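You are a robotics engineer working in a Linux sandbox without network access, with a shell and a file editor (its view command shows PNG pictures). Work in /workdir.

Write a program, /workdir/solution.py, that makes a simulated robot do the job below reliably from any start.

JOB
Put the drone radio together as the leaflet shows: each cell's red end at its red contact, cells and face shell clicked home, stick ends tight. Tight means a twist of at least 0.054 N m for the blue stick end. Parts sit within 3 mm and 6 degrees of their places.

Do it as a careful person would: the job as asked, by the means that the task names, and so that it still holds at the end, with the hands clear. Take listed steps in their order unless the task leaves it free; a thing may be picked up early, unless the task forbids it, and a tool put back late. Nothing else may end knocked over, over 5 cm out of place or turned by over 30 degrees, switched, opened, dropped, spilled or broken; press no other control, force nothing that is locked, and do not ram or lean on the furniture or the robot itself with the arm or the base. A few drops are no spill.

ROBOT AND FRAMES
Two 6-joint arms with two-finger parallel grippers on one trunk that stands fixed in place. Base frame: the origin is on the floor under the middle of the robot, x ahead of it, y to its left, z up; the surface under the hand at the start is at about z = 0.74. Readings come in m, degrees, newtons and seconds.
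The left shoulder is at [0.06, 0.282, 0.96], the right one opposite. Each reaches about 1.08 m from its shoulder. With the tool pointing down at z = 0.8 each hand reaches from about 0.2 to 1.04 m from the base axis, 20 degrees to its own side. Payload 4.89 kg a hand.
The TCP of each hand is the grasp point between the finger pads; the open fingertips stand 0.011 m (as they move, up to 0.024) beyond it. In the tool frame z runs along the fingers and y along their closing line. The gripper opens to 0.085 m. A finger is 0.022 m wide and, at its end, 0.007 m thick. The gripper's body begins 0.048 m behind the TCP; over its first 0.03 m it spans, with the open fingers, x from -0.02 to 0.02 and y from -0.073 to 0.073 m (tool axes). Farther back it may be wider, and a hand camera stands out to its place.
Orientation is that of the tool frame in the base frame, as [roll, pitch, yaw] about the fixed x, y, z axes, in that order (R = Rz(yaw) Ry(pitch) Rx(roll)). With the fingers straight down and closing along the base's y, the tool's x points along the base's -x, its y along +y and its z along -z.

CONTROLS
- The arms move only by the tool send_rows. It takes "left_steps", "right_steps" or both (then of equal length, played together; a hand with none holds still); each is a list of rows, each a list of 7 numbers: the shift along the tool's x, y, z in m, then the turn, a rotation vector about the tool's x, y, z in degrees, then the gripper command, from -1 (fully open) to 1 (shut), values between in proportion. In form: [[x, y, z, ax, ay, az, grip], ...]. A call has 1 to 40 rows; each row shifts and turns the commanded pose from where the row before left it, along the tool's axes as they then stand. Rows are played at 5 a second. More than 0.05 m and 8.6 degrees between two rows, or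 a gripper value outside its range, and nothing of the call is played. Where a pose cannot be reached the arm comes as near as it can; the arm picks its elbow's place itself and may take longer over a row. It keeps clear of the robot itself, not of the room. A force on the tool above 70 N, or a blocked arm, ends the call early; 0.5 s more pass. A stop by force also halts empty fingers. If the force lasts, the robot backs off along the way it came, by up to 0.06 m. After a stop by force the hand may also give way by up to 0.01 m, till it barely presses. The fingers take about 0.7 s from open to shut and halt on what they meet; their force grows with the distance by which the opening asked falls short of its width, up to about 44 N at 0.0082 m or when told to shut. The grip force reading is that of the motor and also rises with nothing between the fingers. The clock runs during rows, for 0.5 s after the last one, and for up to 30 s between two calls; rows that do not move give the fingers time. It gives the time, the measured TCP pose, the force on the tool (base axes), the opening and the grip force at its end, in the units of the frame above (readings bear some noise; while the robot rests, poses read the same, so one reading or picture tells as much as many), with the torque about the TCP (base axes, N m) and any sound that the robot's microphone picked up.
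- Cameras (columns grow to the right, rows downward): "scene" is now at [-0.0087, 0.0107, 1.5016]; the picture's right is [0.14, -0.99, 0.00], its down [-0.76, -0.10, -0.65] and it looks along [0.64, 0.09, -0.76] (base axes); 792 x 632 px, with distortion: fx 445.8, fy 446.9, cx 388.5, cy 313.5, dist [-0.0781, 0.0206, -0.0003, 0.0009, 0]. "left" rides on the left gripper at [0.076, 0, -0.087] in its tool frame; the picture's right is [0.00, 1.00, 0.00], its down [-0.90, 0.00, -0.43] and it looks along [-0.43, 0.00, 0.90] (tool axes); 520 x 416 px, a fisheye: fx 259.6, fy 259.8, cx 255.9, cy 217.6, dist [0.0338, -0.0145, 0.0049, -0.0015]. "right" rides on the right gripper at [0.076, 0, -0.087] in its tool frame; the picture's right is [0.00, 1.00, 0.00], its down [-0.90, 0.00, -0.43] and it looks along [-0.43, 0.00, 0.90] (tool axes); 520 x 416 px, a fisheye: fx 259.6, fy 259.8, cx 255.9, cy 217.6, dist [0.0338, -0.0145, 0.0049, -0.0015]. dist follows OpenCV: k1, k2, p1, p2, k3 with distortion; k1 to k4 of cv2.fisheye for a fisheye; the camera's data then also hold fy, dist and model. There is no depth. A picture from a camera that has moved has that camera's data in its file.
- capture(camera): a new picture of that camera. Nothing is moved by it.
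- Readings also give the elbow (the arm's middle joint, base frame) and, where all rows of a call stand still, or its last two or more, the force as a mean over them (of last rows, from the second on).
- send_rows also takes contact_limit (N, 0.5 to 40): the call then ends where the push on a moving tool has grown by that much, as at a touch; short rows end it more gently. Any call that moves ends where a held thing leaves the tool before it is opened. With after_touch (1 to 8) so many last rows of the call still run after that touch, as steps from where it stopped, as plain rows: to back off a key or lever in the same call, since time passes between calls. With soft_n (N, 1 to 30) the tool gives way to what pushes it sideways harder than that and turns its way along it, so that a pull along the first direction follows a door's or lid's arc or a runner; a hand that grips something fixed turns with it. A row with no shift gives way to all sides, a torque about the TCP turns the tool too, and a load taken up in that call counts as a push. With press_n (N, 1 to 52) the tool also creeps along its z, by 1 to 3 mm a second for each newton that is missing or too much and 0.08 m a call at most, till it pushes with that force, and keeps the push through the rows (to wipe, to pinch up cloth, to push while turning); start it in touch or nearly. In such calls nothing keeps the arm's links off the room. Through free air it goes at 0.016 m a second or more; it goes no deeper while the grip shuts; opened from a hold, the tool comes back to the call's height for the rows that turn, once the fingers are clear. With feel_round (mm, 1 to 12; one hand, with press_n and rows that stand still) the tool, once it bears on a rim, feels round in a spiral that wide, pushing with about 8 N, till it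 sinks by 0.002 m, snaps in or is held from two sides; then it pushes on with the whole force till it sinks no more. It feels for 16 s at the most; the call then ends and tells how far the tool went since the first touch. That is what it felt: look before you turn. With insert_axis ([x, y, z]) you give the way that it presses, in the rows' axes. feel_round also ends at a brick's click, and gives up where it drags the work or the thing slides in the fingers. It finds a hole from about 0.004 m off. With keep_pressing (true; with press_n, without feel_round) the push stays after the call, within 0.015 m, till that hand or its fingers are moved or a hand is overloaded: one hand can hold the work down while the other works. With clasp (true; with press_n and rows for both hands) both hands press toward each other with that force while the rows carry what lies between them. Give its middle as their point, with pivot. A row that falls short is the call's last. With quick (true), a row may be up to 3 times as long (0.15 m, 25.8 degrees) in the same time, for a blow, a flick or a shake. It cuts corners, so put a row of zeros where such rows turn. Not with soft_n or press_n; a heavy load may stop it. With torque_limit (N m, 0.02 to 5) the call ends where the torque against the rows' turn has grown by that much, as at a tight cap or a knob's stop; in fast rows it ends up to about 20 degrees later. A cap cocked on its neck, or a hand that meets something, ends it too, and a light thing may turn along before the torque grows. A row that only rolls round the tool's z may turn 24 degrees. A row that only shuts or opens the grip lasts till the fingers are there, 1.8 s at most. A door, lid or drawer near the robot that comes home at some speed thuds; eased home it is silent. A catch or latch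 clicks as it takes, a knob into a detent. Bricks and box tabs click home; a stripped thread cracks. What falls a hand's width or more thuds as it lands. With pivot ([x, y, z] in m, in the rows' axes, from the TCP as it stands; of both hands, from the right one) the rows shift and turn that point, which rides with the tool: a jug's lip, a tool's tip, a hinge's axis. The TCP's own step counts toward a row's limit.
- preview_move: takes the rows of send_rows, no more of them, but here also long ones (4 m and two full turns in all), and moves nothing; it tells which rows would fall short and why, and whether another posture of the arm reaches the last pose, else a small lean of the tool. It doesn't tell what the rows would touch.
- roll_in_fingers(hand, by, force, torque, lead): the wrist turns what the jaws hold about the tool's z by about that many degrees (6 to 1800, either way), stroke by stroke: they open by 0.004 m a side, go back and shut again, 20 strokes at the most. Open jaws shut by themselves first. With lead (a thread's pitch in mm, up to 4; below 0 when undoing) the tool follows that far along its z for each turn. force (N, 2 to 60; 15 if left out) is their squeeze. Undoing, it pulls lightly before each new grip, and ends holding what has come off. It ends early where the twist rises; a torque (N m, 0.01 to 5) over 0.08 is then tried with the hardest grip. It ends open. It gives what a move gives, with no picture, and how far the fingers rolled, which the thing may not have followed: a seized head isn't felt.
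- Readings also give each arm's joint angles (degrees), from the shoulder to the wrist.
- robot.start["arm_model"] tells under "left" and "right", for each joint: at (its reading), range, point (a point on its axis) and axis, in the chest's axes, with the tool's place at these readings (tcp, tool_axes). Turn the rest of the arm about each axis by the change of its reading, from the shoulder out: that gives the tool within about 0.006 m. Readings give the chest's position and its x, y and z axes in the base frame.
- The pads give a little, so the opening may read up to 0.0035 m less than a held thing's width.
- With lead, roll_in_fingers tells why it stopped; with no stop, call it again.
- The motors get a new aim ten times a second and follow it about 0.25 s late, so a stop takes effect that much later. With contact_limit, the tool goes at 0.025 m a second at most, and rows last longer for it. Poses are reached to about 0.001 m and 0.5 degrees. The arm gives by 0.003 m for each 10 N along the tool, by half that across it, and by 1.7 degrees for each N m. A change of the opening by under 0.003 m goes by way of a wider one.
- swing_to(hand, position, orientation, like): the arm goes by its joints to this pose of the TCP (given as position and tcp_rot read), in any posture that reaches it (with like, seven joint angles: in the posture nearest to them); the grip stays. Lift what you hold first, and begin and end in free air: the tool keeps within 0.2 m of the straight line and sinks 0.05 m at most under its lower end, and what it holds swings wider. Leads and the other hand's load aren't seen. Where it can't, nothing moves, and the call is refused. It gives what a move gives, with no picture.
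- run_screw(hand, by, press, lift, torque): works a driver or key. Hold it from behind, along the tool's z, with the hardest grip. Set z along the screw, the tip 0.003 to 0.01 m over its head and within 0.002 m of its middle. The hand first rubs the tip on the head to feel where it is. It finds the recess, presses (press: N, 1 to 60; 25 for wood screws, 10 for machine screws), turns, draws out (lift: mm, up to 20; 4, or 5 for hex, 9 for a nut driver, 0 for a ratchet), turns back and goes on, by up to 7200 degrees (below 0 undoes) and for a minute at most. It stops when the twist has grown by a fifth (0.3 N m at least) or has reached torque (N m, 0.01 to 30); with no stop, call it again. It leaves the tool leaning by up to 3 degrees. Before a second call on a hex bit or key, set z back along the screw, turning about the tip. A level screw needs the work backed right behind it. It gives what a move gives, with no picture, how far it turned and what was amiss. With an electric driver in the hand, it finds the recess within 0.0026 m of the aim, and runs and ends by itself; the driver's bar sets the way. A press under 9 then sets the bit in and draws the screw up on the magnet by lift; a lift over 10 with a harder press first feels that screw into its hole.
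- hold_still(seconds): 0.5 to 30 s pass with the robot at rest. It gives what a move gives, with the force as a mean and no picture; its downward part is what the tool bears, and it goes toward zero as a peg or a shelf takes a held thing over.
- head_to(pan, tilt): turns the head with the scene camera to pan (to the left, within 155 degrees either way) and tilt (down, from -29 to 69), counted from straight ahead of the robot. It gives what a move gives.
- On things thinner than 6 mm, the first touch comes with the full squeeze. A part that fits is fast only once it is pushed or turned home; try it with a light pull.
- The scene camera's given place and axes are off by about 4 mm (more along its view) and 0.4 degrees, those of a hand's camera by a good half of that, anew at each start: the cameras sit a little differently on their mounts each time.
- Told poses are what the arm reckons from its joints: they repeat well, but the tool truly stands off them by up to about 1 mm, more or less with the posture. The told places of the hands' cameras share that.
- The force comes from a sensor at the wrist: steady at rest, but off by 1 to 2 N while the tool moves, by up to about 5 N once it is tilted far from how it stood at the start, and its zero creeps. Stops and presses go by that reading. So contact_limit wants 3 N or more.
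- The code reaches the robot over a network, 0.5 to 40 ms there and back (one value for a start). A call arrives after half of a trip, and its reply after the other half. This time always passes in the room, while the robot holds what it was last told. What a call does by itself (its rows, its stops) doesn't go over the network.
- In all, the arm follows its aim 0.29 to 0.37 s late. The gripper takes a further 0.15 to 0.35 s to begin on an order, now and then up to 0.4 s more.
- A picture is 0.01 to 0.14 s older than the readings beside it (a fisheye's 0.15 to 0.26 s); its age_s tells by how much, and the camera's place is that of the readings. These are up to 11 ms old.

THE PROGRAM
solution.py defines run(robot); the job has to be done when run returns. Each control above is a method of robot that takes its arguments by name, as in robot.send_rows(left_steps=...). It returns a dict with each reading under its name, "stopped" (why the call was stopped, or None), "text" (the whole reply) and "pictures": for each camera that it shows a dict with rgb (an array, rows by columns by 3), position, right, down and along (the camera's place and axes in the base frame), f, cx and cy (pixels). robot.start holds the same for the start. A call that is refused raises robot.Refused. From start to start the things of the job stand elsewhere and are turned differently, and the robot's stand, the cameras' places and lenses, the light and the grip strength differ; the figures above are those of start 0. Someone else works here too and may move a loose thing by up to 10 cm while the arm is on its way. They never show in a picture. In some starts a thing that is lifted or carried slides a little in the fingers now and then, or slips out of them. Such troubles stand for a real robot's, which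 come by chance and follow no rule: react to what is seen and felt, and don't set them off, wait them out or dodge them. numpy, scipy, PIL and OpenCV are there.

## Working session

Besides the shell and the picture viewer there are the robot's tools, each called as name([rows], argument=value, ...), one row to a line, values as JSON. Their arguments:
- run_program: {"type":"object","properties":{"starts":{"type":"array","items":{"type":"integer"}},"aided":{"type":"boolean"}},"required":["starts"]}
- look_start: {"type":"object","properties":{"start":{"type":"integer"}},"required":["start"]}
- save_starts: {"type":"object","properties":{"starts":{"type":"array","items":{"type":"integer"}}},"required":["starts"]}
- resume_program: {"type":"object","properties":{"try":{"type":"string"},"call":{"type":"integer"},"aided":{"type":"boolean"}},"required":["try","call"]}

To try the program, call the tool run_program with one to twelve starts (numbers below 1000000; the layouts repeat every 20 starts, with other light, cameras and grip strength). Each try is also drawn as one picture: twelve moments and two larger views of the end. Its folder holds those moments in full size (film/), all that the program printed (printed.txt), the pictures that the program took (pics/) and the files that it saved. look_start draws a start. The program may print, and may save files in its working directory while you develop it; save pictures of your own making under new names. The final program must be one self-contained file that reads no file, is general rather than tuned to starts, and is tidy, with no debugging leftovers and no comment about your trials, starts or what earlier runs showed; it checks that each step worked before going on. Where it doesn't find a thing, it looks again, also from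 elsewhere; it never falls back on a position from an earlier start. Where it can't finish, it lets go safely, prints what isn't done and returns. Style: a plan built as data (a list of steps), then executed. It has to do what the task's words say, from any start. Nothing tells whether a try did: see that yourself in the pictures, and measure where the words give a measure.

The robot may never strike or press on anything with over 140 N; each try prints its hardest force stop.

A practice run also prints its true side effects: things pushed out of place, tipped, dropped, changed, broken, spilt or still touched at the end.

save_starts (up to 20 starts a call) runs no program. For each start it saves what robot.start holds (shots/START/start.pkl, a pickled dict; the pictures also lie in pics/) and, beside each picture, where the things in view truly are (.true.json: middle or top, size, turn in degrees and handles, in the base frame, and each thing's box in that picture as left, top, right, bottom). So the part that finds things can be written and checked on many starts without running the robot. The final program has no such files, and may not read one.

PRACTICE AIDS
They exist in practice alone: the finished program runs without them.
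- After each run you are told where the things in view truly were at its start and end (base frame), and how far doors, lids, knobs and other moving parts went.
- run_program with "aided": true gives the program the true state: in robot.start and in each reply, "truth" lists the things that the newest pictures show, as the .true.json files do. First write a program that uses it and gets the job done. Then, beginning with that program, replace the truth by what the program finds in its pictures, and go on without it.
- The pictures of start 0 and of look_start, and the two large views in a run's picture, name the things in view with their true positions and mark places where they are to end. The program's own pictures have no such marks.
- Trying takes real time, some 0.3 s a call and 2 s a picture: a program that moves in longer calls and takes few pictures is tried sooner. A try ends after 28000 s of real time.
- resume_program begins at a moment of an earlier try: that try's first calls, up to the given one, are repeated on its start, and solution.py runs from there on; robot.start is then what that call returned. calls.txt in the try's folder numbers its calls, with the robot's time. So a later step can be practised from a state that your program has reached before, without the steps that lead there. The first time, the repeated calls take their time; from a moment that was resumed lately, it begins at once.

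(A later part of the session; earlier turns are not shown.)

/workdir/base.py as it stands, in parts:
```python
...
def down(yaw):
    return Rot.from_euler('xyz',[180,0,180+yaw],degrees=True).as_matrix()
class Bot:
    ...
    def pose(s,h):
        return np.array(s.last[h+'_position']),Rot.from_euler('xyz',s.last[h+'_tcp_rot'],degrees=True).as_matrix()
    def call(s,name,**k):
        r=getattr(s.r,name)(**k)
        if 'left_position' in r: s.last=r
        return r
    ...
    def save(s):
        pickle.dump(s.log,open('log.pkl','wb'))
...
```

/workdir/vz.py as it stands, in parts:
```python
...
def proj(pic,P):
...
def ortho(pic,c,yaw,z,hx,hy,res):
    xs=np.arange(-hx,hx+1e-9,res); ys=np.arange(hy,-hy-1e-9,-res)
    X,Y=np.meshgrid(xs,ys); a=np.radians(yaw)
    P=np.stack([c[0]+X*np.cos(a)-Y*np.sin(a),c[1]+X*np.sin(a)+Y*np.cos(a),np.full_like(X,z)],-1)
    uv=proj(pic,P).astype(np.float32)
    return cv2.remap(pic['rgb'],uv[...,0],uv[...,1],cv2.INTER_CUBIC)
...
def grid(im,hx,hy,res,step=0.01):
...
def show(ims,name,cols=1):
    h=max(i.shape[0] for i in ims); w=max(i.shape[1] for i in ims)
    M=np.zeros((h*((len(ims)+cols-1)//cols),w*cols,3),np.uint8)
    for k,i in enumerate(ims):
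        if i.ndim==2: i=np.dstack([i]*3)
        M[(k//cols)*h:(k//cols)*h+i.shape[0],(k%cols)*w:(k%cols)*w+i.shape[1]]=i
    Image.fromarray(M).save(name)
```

View /workdir/v/a.png

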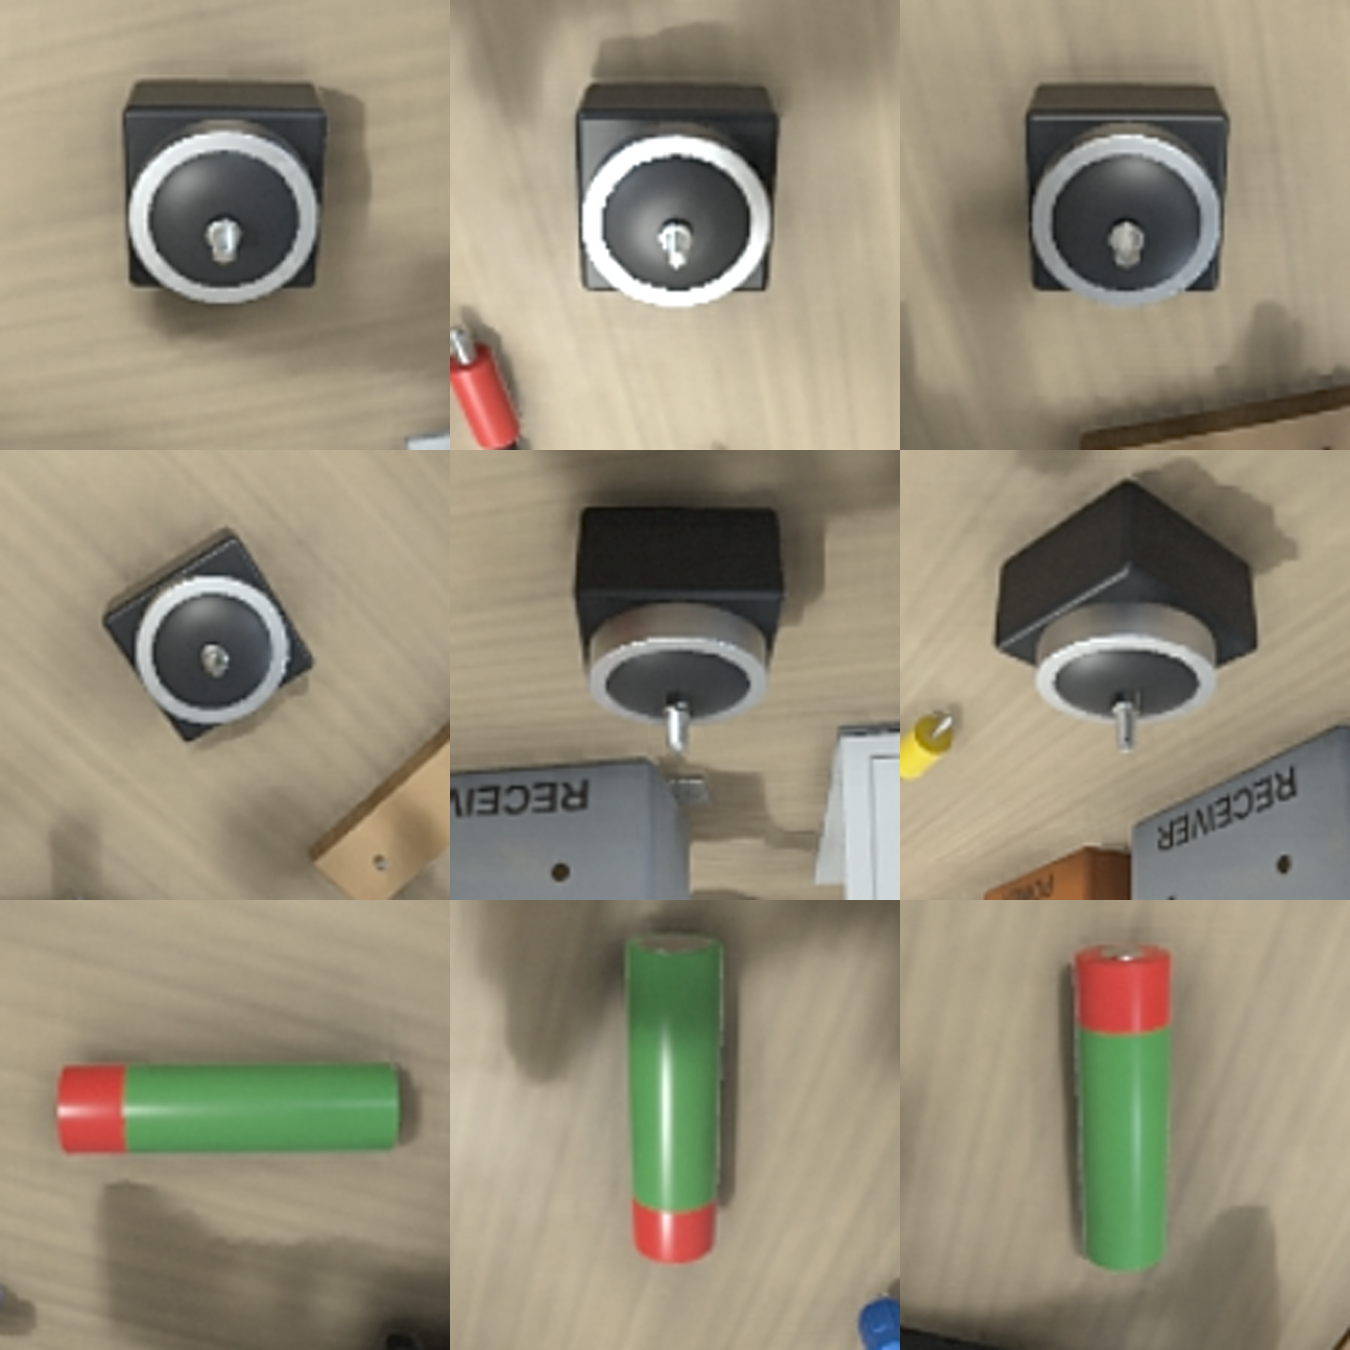

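```bash
cd /workdir; cat > ba.py <<'E'
from vz import *
from scipy.optimize import least_squares
L3=pickle.load(open('runs/003_start0/log.pkl','rb')); L2=pickle.load(open('runs/002_start0/log.pkl','rb'))
def fix(pic,m):
    R=np.array([pic['right'],pic['down'],pic['along']]); R=Rot.from_matrix(R).as_matrix()
    q=dict(pic); q['position']=pic['position']+R.T@m[:3]
    R2=Rot.from_rotvec(m[3:6]).as_matrix().T@R
    q['right'],q['down'],q['along']=R2
    return q
def W(c,yaw,p):
    a=np.radians(yaw); p=np.asarray(p,float)
    return np.stack([c[0]+p[...,0]*np.cos(a)-p[...,1]*np.sin(a),c[1]+p[...,0]*np.sin(a)+p[...,1]*np.cos(a),0.74+p[...,2]],-1)
def blob(pic,P,half,kind):
    c=P.copy()
    for it in range(4):
        res=0.0001
        im=ortho(pic,c,0,P[2],half,half,res).astype(float)
        f={'red':im[...,0]-im[...,1],'chip':im[...,0]-im[...,1],'dark':-im.sum(-1),'screen':-im.sum(-1)}[kind]
        lo,hi=np.percentile(f,[25,96]); w=np.clip((f-lo)/(hi-lo)*2-0.5,0,1)
        n,lab=cv2.connectedComponents((w>0).astype(np.uint8))
        k=np.argmax(np.bincount(lab.ravel(),w.ravel())[1:])+1; w=w*(lab==k)
        ys,xs=np.mgrid[:w.shape[0],:w.shape[1]]
        c=c+[(w*xs).sum()/w.sum()*res-half,half-(w*ys).sum()/w.sum()*res,0]
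    return proj(pic,c),w.sum()*res*res
if __name__=='__main__':
    a=np.radians(-177); cb=np.array([0.662,0.094])-0.0105*np.array([-np.sin(a),np.cos(a)])
    pts=[([0,.021,.005],.009,'chip'),([-.0095,.04,.005],.0055,'chip'),([.009,.04,.005],.0055,'chip'),([-.008,.003,.005],.005,'chip'),([.01,.003,.005],.005,'chip'),([-.03,-.03,.003],.008,'red'),([.048,-.03,.003],.008,'red')]
    views=[l['pic'] for l in L3[8:14]]+[l['pic'] for l in L2[:7]]
    m=np.zeros(6); X=np.array([W(cb,-177,p[0]) for p in pts])
    for it in range(3):
        obs=[]
        for i,v in enumerate(views):
            for j,(p,h,k) in enumerate(pts):
                uv,A=blob(fix(v,m),X[j],h,k); obs.append((i,j,uv,A))
        def res(x):
            vs=[fix(v,x[:6]) for v in views]; Y=x[6:].reshape(-1,3)
            return np.concatenate([proj(vs[i],Y[j])-uv for i,j,uv,A in obs]+[x[:3]/0.003*0.1,x[3:6]/0.005*0.1])
        s=least_squares(res,np.r_[m,X.ravel()],loss='soft_l1',f_scale=0.3,x_scale=0.001)
        m=s.x[:6];X=s.x[6:].reshape(-1,3)
        r=s.fun[:-6].reshape(len(views),-1,2)
        print(np.round(m[:3]*1000,2),np.round(np.degrees(m[3:]),3),np.median(np.abs(r)))
    print(np.round(np.median(r,1),2))
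    d=X[6]-X[5]; yaw=np.degrees(np.arctan2(d[1],d[0])); print(yaw)
    a=np.radians(yaw); Rz=np.array([[np.cos(a),np.sin(a),0],[-np.sin(a),np.cos(a),0],[0,0,1]])
    print(np.round((X-[*cb,0.74])@Rz.T*1000,2))
    print([round(np.sqrt(np.median([A for i,j,uv,A in obs if j==k]))*1000,2) for k in range(7)])
    np.save('m0.npy',m)
E
python3 ba.py
```

```text
[-0.82  2.05 -2.48] [-0.129  0.352 -0.16 ] 0.08036306493103496
[-0.82  2.05 -2.5 ] [-0.129  0.351 -0.154] 0.0794521492233855
[-0.82  2.05 -2.5 ] [-0.129  0.351 -0.153] 0.07954482188532097
[[ 0.02  0.03]
 [-0.05  0.13]
 [-0.02 -0.14]
 [-0.04 -0.05]
 [ 0.18  0.05]
 [ 0.02  0.01]
 [-0.13 -0.18]
 [ 0.03  0.01]
 [-0.07 -0.2 ]
 [ 0.1   0.23]
 [ 0.17 -0.06]
 [ 0.03  0.06]
 [-0.05  0.21]]
-177.28101405028895
[[  0.35  19.99   5.9 ]
 [ -9.62  40.     5.86]
 [  9.4   38.99   5.85]
 [ -7.65   2.     6.14]
 [ 10.3    1.94   6.02]
 [-29.72 -30.94   3.95]
 [ 50.12 -30.94   4.05]]
[np.float64(11.91), np.float64(5.95), np.float64(5.05), np.float64(4.15), np.float64(4.16), np.float64(7.2), np.float64(7.27)]
```

```bash
cd /workdir; python3 -c "
from ba import *
m=np.load('m0.npy')
yaw=-177.28; a=np.radians(-177); cb=np.array([0.662,0.094])-0.0105*np.array([-np.sin(a),np.cos(a)])
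a=np.radians(yaw); cb=cb+0.00028*np.array([np.cos(a),np.sin(a)]); print(cb)
V=[fix(l['pic'],m) for l in L3[8:16]]+[fix(l['pic'],m) for l in L2[:7]]
# plane sweep: photo-consistency height map
res=0.00025; zs=np.arange(0.739,0.767,0.0005); C=[];Ms=[]
for z in zs:
    S=np.array([gam(ortho(v,cb,yaw,z,0.095,0.085,res),0.5).astype(np.float32) for v in V])
    med=np.median(S,0); Ms.append(med)
    g=S.mean(-1); g=np.array([x-cv2.GaussianBlur(x,(0,0),6) for x in g]); gm=np.median(g,0)
    C.append(cv2.GaussianBlur(np.minimum(np.abs(g-gm),8).mean(0)/(cv2.GaussianBlur(np.abs(gm),(0,0),3)+1.5),(0,0),2.5))
C=np.array(C); k=C.argmin(0); H=(zs[k]-0.74)*1000
Ms=np.array(Ms); yy,xx=np.mgrid[:k.shape[0],:k.shape[1]]
import matplotlib; matplotlib.use('Agg'); import matplotlib.pyplot as plt
f,ax=plt.subplots(2,1,figsize=(13,18))
i=ax[0].imshow(H,extent=[-95,95,-85,85],cmap='nipy_spectral'); plt.colorbar(i,ticks=range(0,27,2))
ax[1].imshow(Ms[22].astype(np.uint8),extent=[-95,95,-85,85]); ax[1].set_xticks(range(-90,91,10)); ax[1].set_yticks(range(-80,81,10))
plt.tight_layout(); plt.savefig('v/a.png',dpi=90)
" 2>&1 | tail -3
```

```text
    ^^^^^^^^^^^^^^^^^
ModuleNotFoundError: No module named 'matplotlib'
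[0.66117079 0.10447232]
```

```bash
cd /workdir; cat > xs.py <<'E'
from ba import *
def section(V,c,yaw,axis,lo,hi,a0,a1,z0,z1,res=0.0001):
    us=np.arange(a0,a1,res); zs=np.arange(z1,z0,-res); U,Z=np.meshgrid(us,zs); acc=0
    for v in V:
        g=gam(v['rgb'],0.5).astype(np.float32); s=0
        for t in np.linspace(lo,hi,12):
            p=np.stack([U,np.full_like(U,t),Z] if axis==0 else [np.full_like(U,t),U,Z],-1)
            uv=proj(v,W(c,yaw,p)).astype(np.float32)
            s=s+cv2.remap(g,uv[...,0],uv[...,1],cv2.INTER_CUBIC)/12
        s=cv2.GaussianBlur(s,(0,0),1.5)
        e=np.sqrt((cv2.Sobel(s,-1,1,0)**2+cv2.Sobel(s,-1,0,1)**2).sum(-1))
        e=np.minimum(e/(cv2.GaussianBlur(e,(0,0),12)+2),2.5)**2
        acc=acc+e
    im=cv2.applyColorMap(np.clip(acc/acc.max()*255,0,255).astype(np.uint8),cv2.COLORMAP_INFERNO)[...,::-1].copy()
    for k in range(-100,100,5):
        x=int(round((k/1000-a0)/res)); y=int(round((z1-k/1000)/res))
        if 0<=x<im.shape[1]: im[::8,x]=(0,255,255); cv2.putText(im,str(k),(x+2,12),0,0.4,(0,255,255))
        if 0<=y<im.shape[0]: im[y,::8]=(0,255,255); cv2.putText(im,str(k),(0,y-2),0,0.4,(0,255,255))
    return im
m=np.load('m0.npy')
if __name__=='__main__':
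    yaw=-177.28; cb=[0.66117,0.10447]
    V=[fix(l['pic'],m) for l in L3[8:16]]+[fix(l['pic'],m) for l in L2[:7]]
    show([section(V,cb,yaw,1,0.035,0.058,-0.065,0.065,-0.002,0.024),section(V,cb,yaw,1,-0.058,-0.038,-0.065,0.065,-0.002,0.024),
      section(V,cb,yaw,0,0.008,0.036,-0.035,0.095,-0.002,0.024),section(V,cb,yaw,0,-0.035,-0.027,-0.035,0.095,-0.002,0.026),section(V,cb,yaw,1,0.016,0.020,-0.065,0.065,-0.002,0.026)],'v/a.png')
E
python3 xs.py
```

```text
(no output)
```

View /workdir/v/a.png

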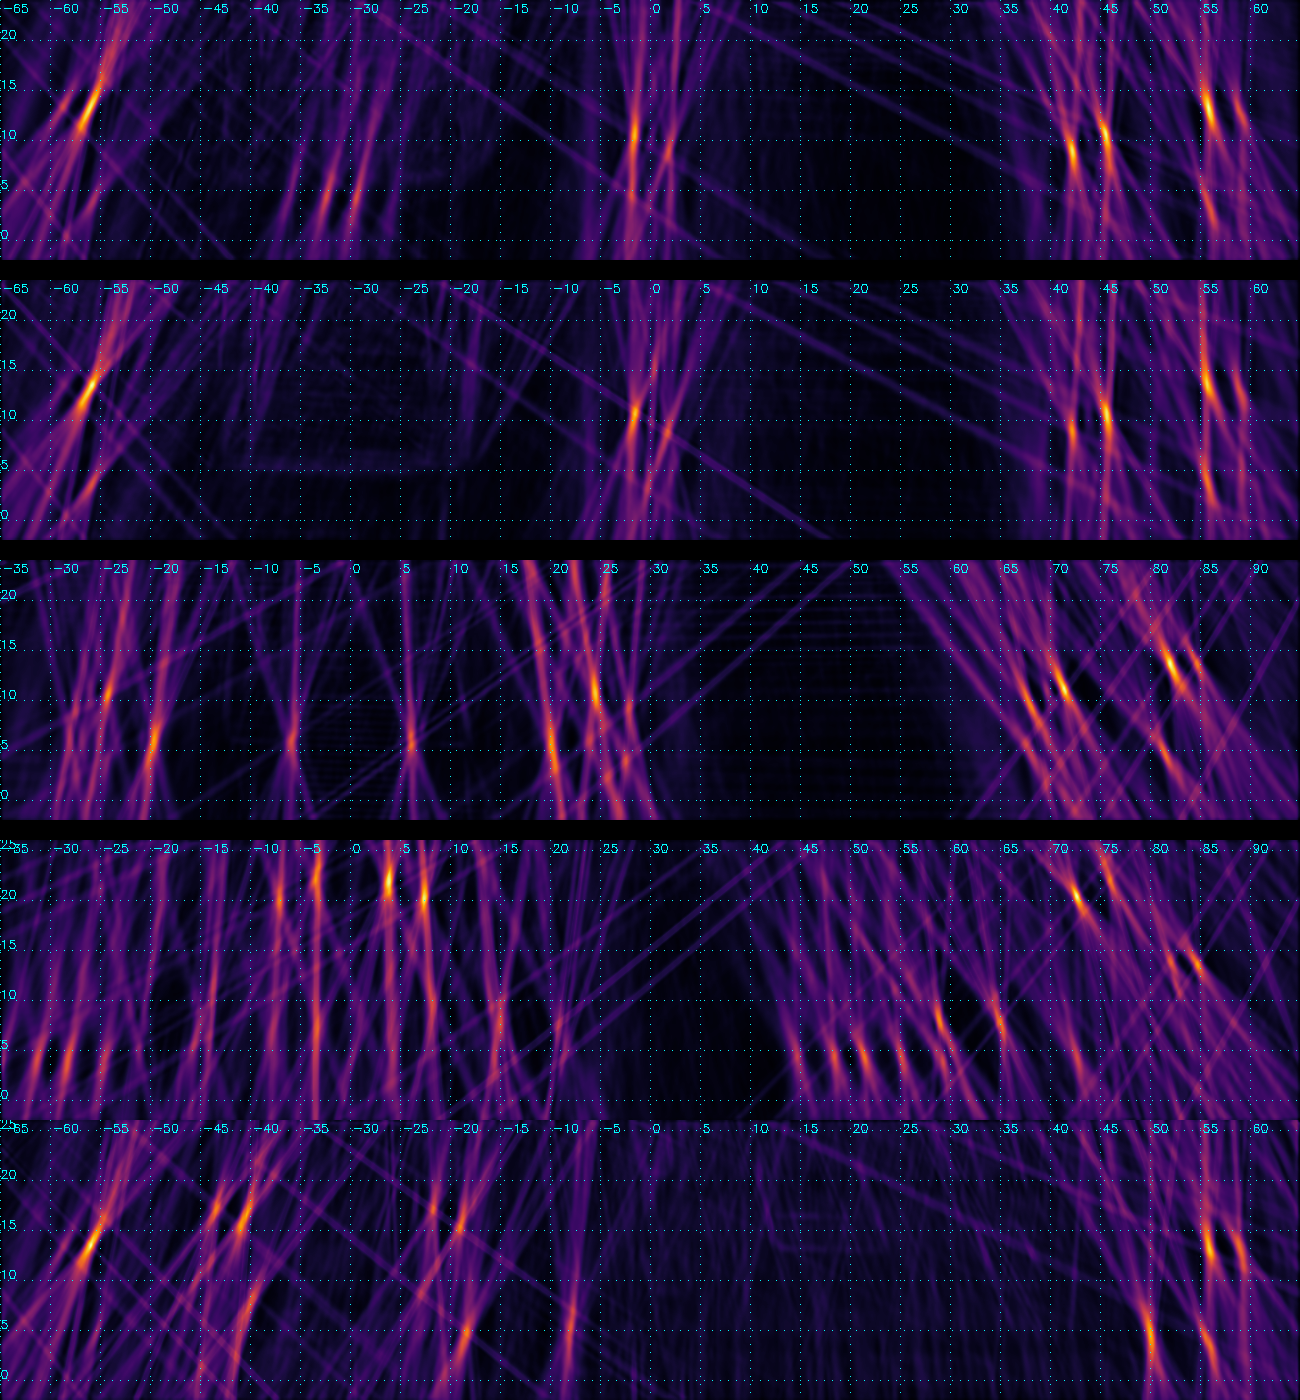

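```bash
cd /workdir; cat > fs.py <<'E'
from xs import *
cf=np.array([0.624,0.272]); fy=-5
V=[fix(l['pic'],m) for l in [L3[i] for i in (0,1,2,3,5,6,7)]+L2[7:9]]
im=grid(ortho(V[0],cf,fy,0.76,0.09,0.065,0.00015),0.09,0.065,0.00015)
pts=[[s*x,y,0.021] for s in(-1,1) for x,y in((.038,-.026),(.038,-.040),(.054,-.033))]
show([im,section(V,cf,fy,1,-0.003,0.003,-0.065,0.065,0.01,0.04),section(V,cf,fy,0,-0.003,0.003,-0.035,0.095,0.01,0.04),
section([fix(l['pic'],m) for l in L3[16:22]],[0.682,-0.222],78,1,-0.001,0.001,-0.03,0.03,-0.002,0.05)],'v/a.png')
import PIL.Image as I
ims=[im,section(V,cf,fy,1,-0.003,0.003,-0.065,0.065,0.01,0.04),section(V,cf,fy,0,-0.003,0.003,-0.035,0.095,0.01,0.04)]
g=section([fix(l['pic'],m) for l in L3[16:22]],[0.682,-0.222],78,1,-0.001,0.001,-0.03,0.03,-0.002,0.05)
M=np.zeros((2000,1301,3),np.uint8);y=0
for i in ims+[g]:
    M[y:y+i.shape[0],:i.shape[1]]=i; y+=i.shape[0]
e=fix(L3[24]['pic'],m); uv=proj(e,[0.664,-0.077,0.749]).astype(int)
M[1480:1980,700:1200]=cv2.resize(gam(e['rgb'][uv[1]-25:uv[1]+25,uv[0]-25:uv[0]+25],0.7),None,fx=10,fy=10,interpolation=cv2.INTER_CUBIC)
I.fromarray(M).save('v/a.png')
E
python3 fs.py
```

```text
(no output)
```

View /workdir/v/a.png

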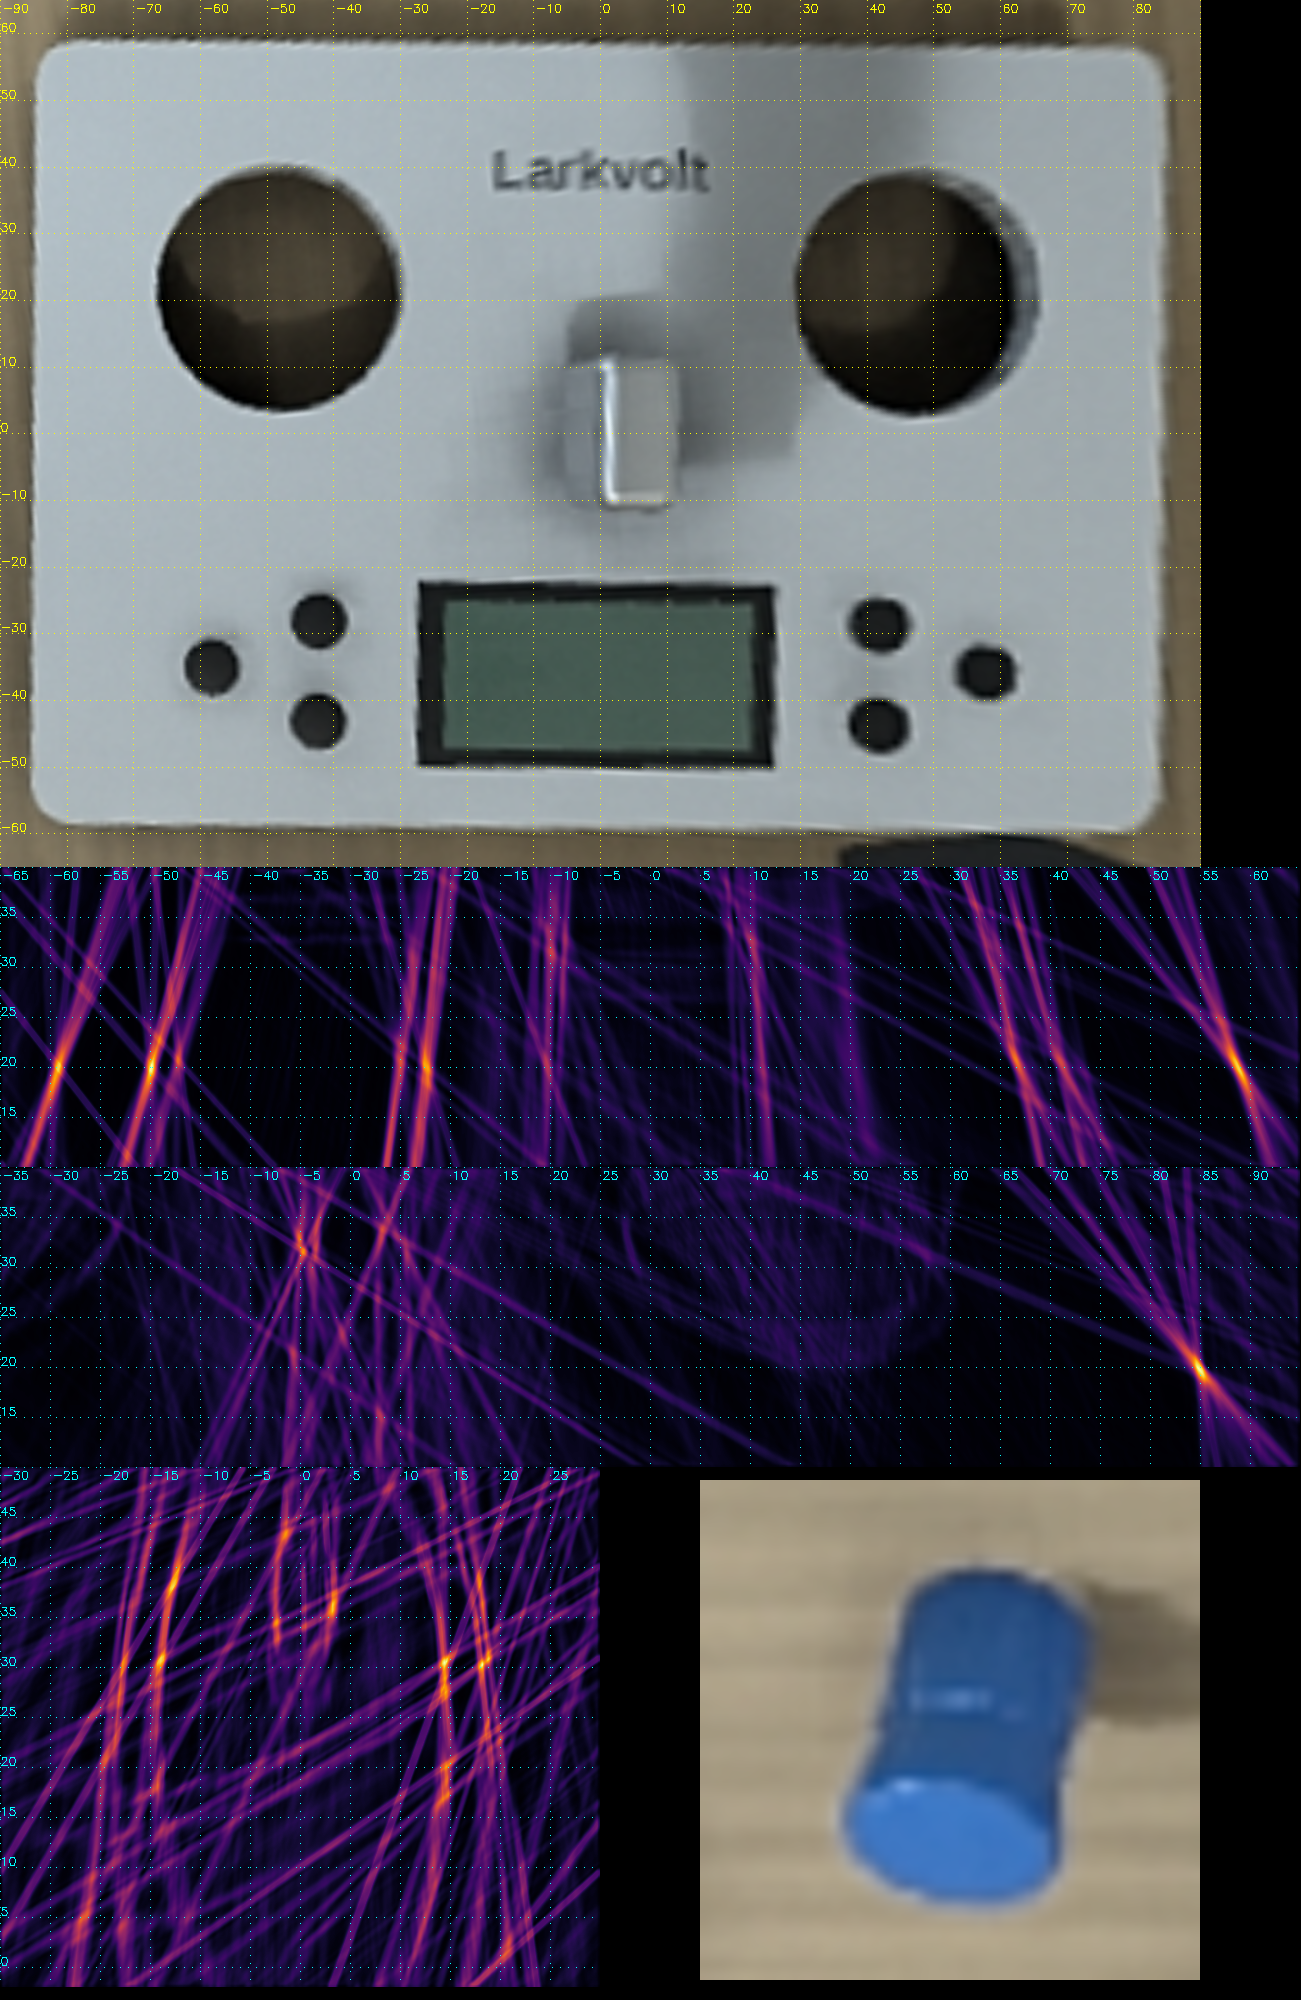

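```bash
cd /workdir; cat base.py > solution.py; cat >> solution.py <<'E'
def run(robot):
    b=Bot(robot); h='left'
    out=open('out.txt','w')
    def err(p,R):
        q,S=b.pose(h); return np.round((q-p)*1000,1),np.round(np.degrees(Rot.from_matrix(S@R.T).as_rotvec()),2)
    cmd=list(b.pose(h))
    def go(p,R,step=0.04,settle=1):
        keep=b.pose; b.pose=lambda h:tuple(cmd)
        rows=b.rows(h,np.array(p),R,step); b.pose=keep
        b.call('send_rows',left_steps=rows+[[0]*6+[-1]]*settle); cmd[:]=[np.array(p),R]
    rng=np.random.default_rng(0)
    for i in range(8):
        p=np.array([0.6,0.1,0.84])+rng.uniform(-1,1,3)*[0.06,0.1,0.02]; R=down(rng.uniform(-80,80))
        go(p,R,settle=0); e0=err(p,R)
        b.call('hold_still',seconds=1); print('far',*e0,*err(p,R),file=out)
        go(p-[0,0,0.02],R,step=0.004); print('   down',*err(p-[0,0,0.02],R),file=out)
    p=np.array([0.6,0.1,0.84]); R=down(20); go(p,R,settle=3)
    for ax in range(3):
        for s in [1]*5+[-1]*7:
            p=p+np.eye(3)[ax]*0.0003*s; go(p,R); print('ax',ax,s,*err(p,R),file=out)
    for ax in (0,2):
        for s in [1]*4+[-1]*6:
            R=Rot.from_rotvec(np.eye(3)[ax]*0.2*s,degrees=True).as_matrix()@R; go(p,R); print('rot',ax,s,*err(p,R),file=out)
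    out.close()
E
```

```text
(no output)
```

run_program(starts=[0])

```text
start 0: the program ran to its end; ended at 113 s after 81 calls; force stops 0; side effects: none; picture: runs/004_start0/film.png
truly, at the start (base frame, m): radio back shell middle [0.662, 0.094, 0.751], turned -177.0 degrees; stick gimbal middle [0.682, -0.222, 0.762], turned 78.0 degrees; stick gimbal middle [0.704, -0.019, 0.762], turned -87.0 degrees; lithium cell middle [0.517, 0.072, 0.757], turned 82.0 degrees; lithium cell middle [0.596, -0.033, 0.749], turned -73.0 degrees; radio face shell middle [0.624, 0.272, 0.757], turned -5.0 degrees; blue stick end middle [0.664, -0.077, 0.749], turned -37.0 degrees; blue stick end middle [0.742, -0.082, 0.749], turned -132.0 degrees; red plug middle [0.62, -0.272, 0.746], turned 180.0 degrees; blue plug middle [0.565, -0.317, 0.746], turned 180.0 degrees; green plug middle [0.51, -0.28, 0.746], turned 180.0 degrees; yellow plug middle [0.675, -0.33, 0.746], turned 180.0 degrees; purple spacer middle [0.688, 0.511, 0.763], turned -90.0 degrees; purple spacer middle [0.638, 0.511, 0.763], turned -90.0 degrees; purple spacer middle [0.738, 0.511, 0.763], turned -90.0 degrees; peg block middle [0.67, -0.135, 0.747], turned -90.0 degrees
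truly, at the end (base frame, m): radio back shell middle [0.662, 0.094, 0.751], turned -177.0 degrees; stick gimbal middle [0.682, -0.222, 0.762], turned 78.0 degrees; stick gimbal middle [0.704, -0.019, 0.762], turned -87.0 degrees; lithium cell middle [0.517, 0.072, 0.757], turned 82.0 degrees; lithium cell middle [0.596, -0.033, 0.749], turned -73.0 degrees; radio face shell middle [0.624, 0.272, 0.757], turned -5.0 degrees; blue stick end middle [0.664, -0.077, 0.749], turned -37.0 degrees; blue stick end middle [0.742, -0.082, 0.749], turned -132.0 degrees; cell rest middle [0.509, 0.021, 0.749], turned -98.0 degrees; peg block middle [0.67, -0.135, 0.747], turned -90.0 degrees; radio leaflet middle [0.882, 0.013, 0.873], turned -95.0 degrees; red plug middle [0.62, -0.272, 0.746], turned 180.0 degrees; blue plug middle [0.565, -0.317, 0.746], turned 180.0 degrees; green plug middle [0.51, -0.28, 0.746], turned 180.0 degrees; yellow plug middle [0.675, -0.33, 0.746], turned 180.0 degrees; purple spacer middle [0.588, 0.511, 0.763], turned -90.0 degrees
```

```bash
cd /workdir; cat runs/004_start0/out.txt
```

```text
far [-0.2  0.   0.5] [ 0.17  0.14 -0.14] [-0.3  0.1  0.3] [ 0.05  0.22 -0.04]
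   down [-0.2 -0.2  0.8] [ 0.08  0.12 -0.04]
far [-0.3  0.  -0.3] [-0.1  -0.2  -0.02] [-0.3 -0.1 -0.2] [-0.04 -0.28 -0.12]
   down [ 0.  -0.1  0. ] [-0.04 -0.28 -0.12]
far [-0.5 -0.1  0.3] [-0.    0.   -0.04] [-0.5 -0.1  0.1] [-0.    0.    0.06]
   down [-0.1 -0.2  0.4] [-0.    0.    0.06]
far [-0.6 -0.2  0.4] [0.17 0.26 0.1 ] [-0.3 -0.   0.3] [-0.04  0.22 -0.  ]
   down [-0.1  0.2  0.5] [-0.04  0.22 -0.  ]
far [-0.3  0.5  1. ] [-0.02 -0.1   0.07] [-0.4  0.4  0.8] [ 0.1  -0.02 -0.03]
   down [-0.4  0.2  1.2] [ 0.1  -0.02 -0.03]
far [-0.2  0.1  1.4] [ 0.21 -0.24 -0.05] [-0.1  0.2  1.3] [ 0.17 -0.14 -0.15]
   down [-0.1  0.4  1.5] [ 0.17 -0.14 -0.15]
far [-0.5  0.4  0.9] [0.04 0.19 0.17] [-0.5  0.4  1. ] [0.02 0.1  0.17]
   down [-0.5  0.4  1.6] [0.02 0.1  0.17]
far [ 0.2 -0.1  0.8] [-0.29  0.09  0.07] [ 0.2 -0.1  0.9] [-0.26  0.19  0.07]
   down [0.2 0.1 1.3] [-0.29  0.09  0.07]
ax 0 1 [-0.4  0.6  1.1] [-0.15 -0.16 -0.1 ]
ax 0 1 [0.3 0.9 1. ] [-0.15 -0.16 -0.1 ]
ax 0 1 [0.  0.8 1. ] [-0.15 -0.16 -0.1 ]
ax 0 1 [-0.3  0.9  1. ] [-0.15 -0.16 -0.1 ]
ax 0 1 [0.  0.1 1. ] [-0.19 -0.07 -0.1 ]
ax 0 -1 [0.3 0.2 1.1] [-0.15 -0.16 -0.1 ]
ax 0 -1 [-0.3  0.   1.3] [-0.15 -0.16 -0.1 ]
ax 0 -1 [0.  0.  1.3] [-0.15 -0.16 -0.1 ]
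ax 0 -1 [0.3 0.  1.3] [-0.15 -0.16 -0.1 ]
ax 0 -1 [-0.2 -0.3  1.1] [-0.15 -0.16 -0.1 ]
ax 0 -1 [ 0.1 -0.2  1.1] [-0.15 -0.16 -0.1 ]
ax 0 -1 [ 0.4 -0.2  1.1] [-0.15 -0.16 -0.1 ]
ax 1 1 [0.1 0.6 1.1] [-0.19 -0.07 -0.1 ]
ax 1 1 [0.1 0.2 1.1] [-0.15 -0.16 -0.1 ]
ax 1 1 [ 0.1 -0.1  1.1] [-0.15 -0.16 -0.1 ]
ax 1 1 [0.  0.3 1.3] [-0.15 -0.16 -0.1 ]
ax 1 1 [0.  0.  1.3] [-0.19 -0.07 -0.1 ]
ax 1 -1 [0.  0.3 1.3] [-0.15 -0.16 -0.1 ]
ax 1 -1 [0.  0.6 1.3] [-0.15 -0.16 -0.1 ]
ax 1 -1 [0.  0.9 1.3] [-0.19 -0.07 -0.1 ]
ax 1 -1 [0.1 0.  1.1] [-0.15 -0.16 -0.1 ]
ax 1 -1 [0.1 0.4 1.1] [-0.15 -0.16 -0.1 ]
ax 1 -1 [0.1 0.7 1.1] [-0.15 -0.16 -0.1 ]
ax 1 -1 [ 0.2 -0.   1.1] [-0.15 -0.16 -0.1 ]
ax 2 1 [ 0.2 -0.   0.8] [-0.15 -0.16 -0.1 ]
ax 2 1 [0.2 0.1 0.5] [-0.15 -0.16 -0.1 ]
ax 2 1 [ 0.2 -0.   1.1] [-0.15 -0.16 -0.1 ]
ax 2 1 [ 0.2 -0.   0.8] [-0.15 -0.16 -0.1 ]
ax 2 1 [ 0.2 -0.   0.5] [-0.15 -0.16 -0.1 ]
ax 2 -1 [ 0.2 -0.   0.8] [-0.15 -0.16 -0.1 ]
ax 2 -1 [ 0.2 -0.   1.1] [-0.15 -0.16 -0.1 ]
ax 2 -1 [ 0.2 -0.   1.4] [-0.15 -0.16 -0.1 ]
ax 2 -1 [-0.2 -0.1  0.8] [-0.15 -0.16 -0.1 ]
ax 2 -1 [-0.1 -0.1  1.1] [-0.15 -0.16 -0.1 ]
ax 2 -1 [-0.1 -0.1  1.4] [-0.15 -0.16 -0.1 ]
ax 2 -1 [ 0.  -0.1  0.7] [-0.19 -0.07 -0.1 ]
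rot 0 1 [ 0.1 -0.2  0.8] [ 0.15 -0.09 -0.1 ]
rot 0 1 [ 0.1 -0.2  0.7] [-0.05 -0.09 -0.1 ]
rot 0 1 [ 0.1 -0.2  0.7] [-0.25 -0.09 -0.1 ]
rot 0 1 [ 0.1 -0.3  0.7] [ 0.05 -0.01 -0.1 ]
rot 0 -1 [ 0.1 -0.3  0.7] [ 0.25 -0.01 -0.1 ]
rot 0 -1 [ 0.1 -0.2  0.8] [-0.05 -0.09 -0.1 ]
rot 0 -1 [ 0.1 -0.2  0.8] [ 0.15 -0.09 -0.1 ]
rot 0 -1 [ 0.  -0.1  0.7] [-0.15 -0.16 -0.1 ]
rot 0 -1 [ 0.1 -0.1  0.8] [ 0.05 -0.16 -0.1 ]
rot 0 -1 [ 0.1 -0.1  0.8] [ 0.25 -0.16 -0.1 ]
rot 2 1 [ 0.1 -0.2  0.8] [ 0.25 -0.16  0.2 ]
rot 2 1 [ 0.1 -0.2  0.8] [ 0.25 -0.16  0.  ]
rot 2 1 [ 0.1 -0.2  0.8] [ 0.25 -0.16 -0.2 ]
rot 2 1 [ 0.1 -0.2  0.8] [ 0.25 -0.16  0.1 ]
rot 2 -1 [ 0.1 -0.2  0.8] [ 0.25 -0.16  0.3 ]
rot 2 -1 [ 0.1 -0.2  0.8] [ 0.25 -0.16  0.  ]
rot 2 -1 [ 0.1 -0.2  0.8] [ 0.25 -0.16  0.2 ]
rot 2 -1 [ 0.1 -0.2  0.8] [ 0.25 -0.16  0.4 ]
rot 2 -1 [ 0.1 -0.2  0.8] [ 0.25 -0.16  0.1 ]
rot 2 -1 [ 0.  -0.2  0.8] [ 0.25 -0.16  0.3 ]
```

```bash
cd /workdir; cat base.py > solution.py; cat >> solution.py <<'E'
def run(robot):
    b=Bot(robot); h='left'
    out=open('out.txt','w')
    def pr(t):
        r=b.last; print(t,r['left_position'],r['left_tcp_rot'],r['left_joint angles'],file=out)
    def s(rows,t):
        b.call('send_rows',left_steps=[r+[-1] for r in rows]); pr(t)
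    def cam():
        p=robot.capture(camera='left')['pictures']['left']
        Rc=np.array([p['right'],p['down'],p['along']]).T
        M=np.array([[0,1,0],[-0.9026,0,-0.4305],[-0.4305,0,0.9026]]).T
        R=Rot.from_matrix(Rc@M.T); print('   cam',np.round(p['position']-R.apply([0.076,0,-0.087]),4),np.round(R.as_euler('xyz',degrees=True),2),file=out)
    pr('start'); cam()
    s([[0.02,0,0.04,0,0,0]]*4,'down'); cam()
    s([[0.00004,0,0,0,0,0]]*40,'tiny x');cam()
    s([[0,0,0,0,0,0.04]]*40,'tiny rz');cam()
    for i in range(4):
        s([[0.01,0.02,0,0,0,0]]*3,'A'); s([[-0.01,-0.02,0,0,0,0]]*3,'B')
    for i in range(4):
        s([[0,0,0,0,0,7]]*5,'RA'); s([[0,0,0,0,0,-7]]*5,'RB')
    for i in range(6):
        s([[0,0.0003,0,0,0,0]],'y'); cam()
    for i in range(3):
        s([[0.01,0.02,0,0,0,7]]*5,'MA'); s([[0,0,0,0,0,-7],[-0.01,-0.02,0,0,0,0]]*5,'MB')
    out.close()
E
```

```text
(no output)
```

run_program(starts=[0], aided=true)

```text
start 0: the program ran to its end; ended at 62 s after 41 calls; force stops 0; side effects: none; picture: runs/005_start0/film.png
truly, at the start (base frame, m): radio back shell middle [0.662, 0.094, 0.751], turned -177.0 degrees; stick gimbal middle [0.682, -0.222, 0.762], turned 78.0 degrees; stick gimbal middle [0.704, -0.019, 0.762], turned -87.0 degrees; lithium cell middle [0.517, 0.072, 0.757], turned 82.0 degrees; lithium cell middle [0.596, -0.033, 0.749], turned -73.0 degrees; radio face shell middle [0.624, 0.272, 0.757], turned -5.0 degrees; blue stick end middle [0.664, -0.077, 0.749], turned -37.0 degrees; blue stick end middle [0.742, -0.082, 0.749], turned -132.0 degrees; red plug middle [0.62, -0.272, 0.746], turned 180.0 degrees; blue plug middle [0.565, -0.317, 0.746], turned 180.0 degrees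; green plug middle [0.51, -0.28, 0.746], turned 180.0 degrees; yellow plug middle [0.675, -0.33, 0.746], turned 180.0 degrees; purple spacer middle [0.688, 0.511, 0.763], turned -90.0 degrees; purple spacer middle [0.638, 0.511, 0.763], turned -90.0 degrees; purple spacer middle [0.738, 0.511, 0.763], turned -90.0 degrees; peg block middle [0.67, -0.135, 0.747], turned -90.0 degrees
truly, at the end (base frame, m): radio back shell middle [0.662, 0.094, 0.751], turned -177.0 degrees; stick gimbal middle [0.682, -0.222, 0.762], turned 78.0 degrees; stick gimbal middle [0.704, -0.019, 0.762], turned -87.0 degrees; lithium cell middle [0.517, 0.072, 0.757], turned 82.0 degrees; lithium cell middle [0.596, -0.033, 0.749], turned -73.0 degrees; radio face shell middle [0.624, 0.272, 0.757], turned -5.0 degrees; blue stick end middle [0.664, -0.077, 0.749], turned -37.0 degrees; blue stick end middle [0.742, -0.082, 0.749], turned -132.0 degrees; purple spacer middle [0.588, 0.511, 0.763], turned -90.0 degrees; purple spacer middle [0.638, 0.511, 0.763], turned -90.0 degrees; purple spacer middle [0.688, 0.511, 0.763], turned -90.0 degrees; purple spacer middle [0.738, 0.511, 0.763], turned -90.0 degrees; peg board middle [0.688, 0.535, 0.747], turned -90.0 degrees; brass thumb nut middle [0.588, 0.559, 0.753], turned -90.0 degrees; brass thumb nut middle [0.638, 0.559, 0.753], turned -90.0 degrees; brass thumb nut middle [0.688, 0.559, 0.753], turned -90.0 degrees
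```

```bash
cd /workdir; cat runs/005_start0/out.txt
```

```text
start [0.6812, 0.2869, 1.0428] [-180.0, 0.0, -180.0] [-0.1, 18.8, 0.0, 82.6, 101.4, 90.0, -0.1]
   cam [0.6817 0.2871 1.043 ] [-1.7999e+02 -2.0000e-02  1.7998e+02]
down [0.6012, 0.2872, 0.8827] [-180.0, 0.0, -180.0] [-0.1, 17.9, 0.0, 109.7, 127.6, 90.0, -0.1]
   cam [0.6018 0.2872 0.8831] [179.95   0.   180.  ]
tiny x [0.6013, 0.287, 0.8827] [-180.0, 0.0, -180.0] [-0.1, 17.9, 0.0, 109.7, 127.6, 90.0, -0.1]
   cam [0.6018 0.2871 0.8832] [ 1.7994e+02 -1.0000e-02  1.7999e+02]
tiny rz [0.6013, 0.287, 0.8827] [-180.0, 0.0, 178.5] [-0.1, 17.9, 0.0, 109.7, 127.6, 90.0, -1.6]
   cam [0.6019 0.2872 0.883 ] [ 1.7996e+02 -1.0000e-02  1.7849e+02]
A [0.5725, 0.3478, 0.8827] [-179.9, 0.0, 178.5] [-7.0, 13.2, 0.0, 116.2, 129.5, 89.9, -8.5]
B [0.6012, 0.287, 0.8823] [179.9, -0.1, 178.5] [-0.1, 18.0, 0.0, 109.7, 127.6, 90.1, -1.6]
A [0.573, 0.3475, 0.8828] [-179.9, 0.0, 178.5] [-7.0, 13.2, 0.0, 116.2, 129.4, 89.9, -8.5]
B [0.601, 0.287, 0.8823] [179.9, -0.1, 178.5] [-0.1, 18.0, 0.0, 109.7, 127.6, 90.1, -1.6]
A [0.573, 0.3473, 0.8827] [-179.9, 0.0, 178.5] [-7.0, 13.2, 0.0, 116.2, 129.4, 89.9, -8.5]
B [0.601, 0.2869, 0.8825] [179.9, -0.1, 178.5] [-0.1, 18.0, 0.0, 109.7, 127.6, 90.1, -1.6]
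A [0.5729, 0.3476, 0.8825] [-179.9, 0.0, 178.5] [-7.0, 13.3, 0.0, 116.2, 129.4, 89.9, -8.5]
B [0.6009, 0.2867, 0.8825] [179.9, -0.1, 178.5] [-0.1, 18.0, 0.0, 109.7, 127.6, 90.1, -1.5]
RA [0.6009, 0.2866, 0.8824] [-179.9, -0.1, 143.2] [-0.1, 18.0, 0.0, 109.7, 127.6, 90.0, -36.8]
RB [0.6009, 0.2866, 0.8824] [180.0, -0.1, 178.6] [-0.1, 17.9, 0.0, 109.8, 127.6, 90.0, -1.5]
RA [0.6009, 0.2866, 0.8824] [-179.9, -0.1, 143.2] [-0.1, 18.0, 0.0, 109.7, 127.6, 90.0, -36.8]
RB [0.6008, 0.2866, 0.8823] [-180.0, -0.1, 178.6] [-0.1, 17.9, 0.0, 109.8, 127.6, 90.0, -1.5]
RA [0.6008, 0.2865, 0.8823] [-179.9, -0.1, 143.3] [-0.1, 18.0, 0.0, 109.7, 127.6, 90.0, -36.8]
RB [0.6008, 0.2865, 0.8823] [-180.0, -0.1, 178.6] [-0.1, 17.9, 0.0, 109.8, 127.6, 90.0, -1.5]
RA [0.6008, 0.2865, 0.8823] [-179.9, -0.1, 143.2] [-0.1, 18.0, 0.0, 109.8, 127.6, 89.9, -36.9]
RB [0.6007, 0.2865, 0.8823] [-179.9, -0.1, 178.4] [-0.1, 17.9, 0.0, 109.8, 127.7, 89.9, -1.7]
y [0.6006, 0.2874, 0.8824] [-179.9, -0.1, 178.3] [-0.2, 17.9, 0.0, 109.8, 127.7, 89.9, -1.9]
   cam [0.6011 0.288  0.8825] [ 1.8000e+02 -7.0000e-02  1.7833e+02]
y [0.6006, 0.2874, 0.8824] [-179.9, -0.1, 178.3] [-0.2, 17.9, 0.0, 109.8, 127.7, 89.9, -1.9]
   cam [0.6011 0.288  0.8825] [ 1.7999e+02 -8.0000e-02  1.7833e+02]
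y [0.6006, 0.2874, 0.8824] [-179.9, -0.1, 178.3] [-0.2, 17.9, 0.0, 109.8, 127.7, 89.9, -1.9]
   cam [0.6011 0.288  0.8825] [ 1.7999e+02 -8.0000e-02  1.7833e+02]
y [0.6006, 0.2874, 0.8824] [-179.9, -0.1, 178.3] [-0.2, 17.9, 0.0, 109.8, 127.7, 89.9, -1.9]
   cam [0.6011 0.288  0.8825] [ 1.7999e+02 -8.0000e-02  1.7833e+02]
y [0.6015, 0.2886, 0.8821] [-179.9, -0.1, 178.3] [-0.3, 18.0, 0.0, 109.8, 127.6, 89.9, -2.0]
   cam [0.6021 0.2889 0.8825] [ 1.7999e+02 -6.0000e-02  1.7831e+02]
y [0.6014, 0.2885, 0.8822] [-179.9, -0.1, 178.3] [-0.3, 18.0, 0.0, 109.8, 127.6, 89.9, -2.0]
   cam [0.6021 0.2888 0.8826] [ 1.7999e+02 -5.0000e-02  1.7831e+02]
MA [0.5795, 0.397, 0.8829] [-179.8, 0.3, 143.4] [-12.6, 13.4, 0.0, 115.9, 129.3, 89.6, -49.2]
MB [0.601, 0.2886, 0.8825] [179.8, -0.1, 178.3] [-0.2, 17.9, 0.0, 109.8, 127.6, 90.2, -1.9]
MA [0.5805, 0.397, 0.8828] [-180.0, 0.1, 143.3] [-12.4, 13.6, 0.0, 115.8, 129.4, 90.0, -49.1]
MB [0.6012, 0.2883, 0.8824] [179.8, -0.1, 178.1] [-0.2, 18.0, 0.0, 109.7, 127.6, 90.2, -2.1]
MA [0.58, 0.3968, 0.8829] [179.9, 0.1, 143.2] [-12.4, 13.5, 0.0, 115.8, 129.5, 90.0, -49.2]
MB [0.6014, 0.289, 0.8825] [180.0, -0.1, 178.5] [-0.3, 17.9, 0.0, 109.8, 127.6, 90.0, -1.8]
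```

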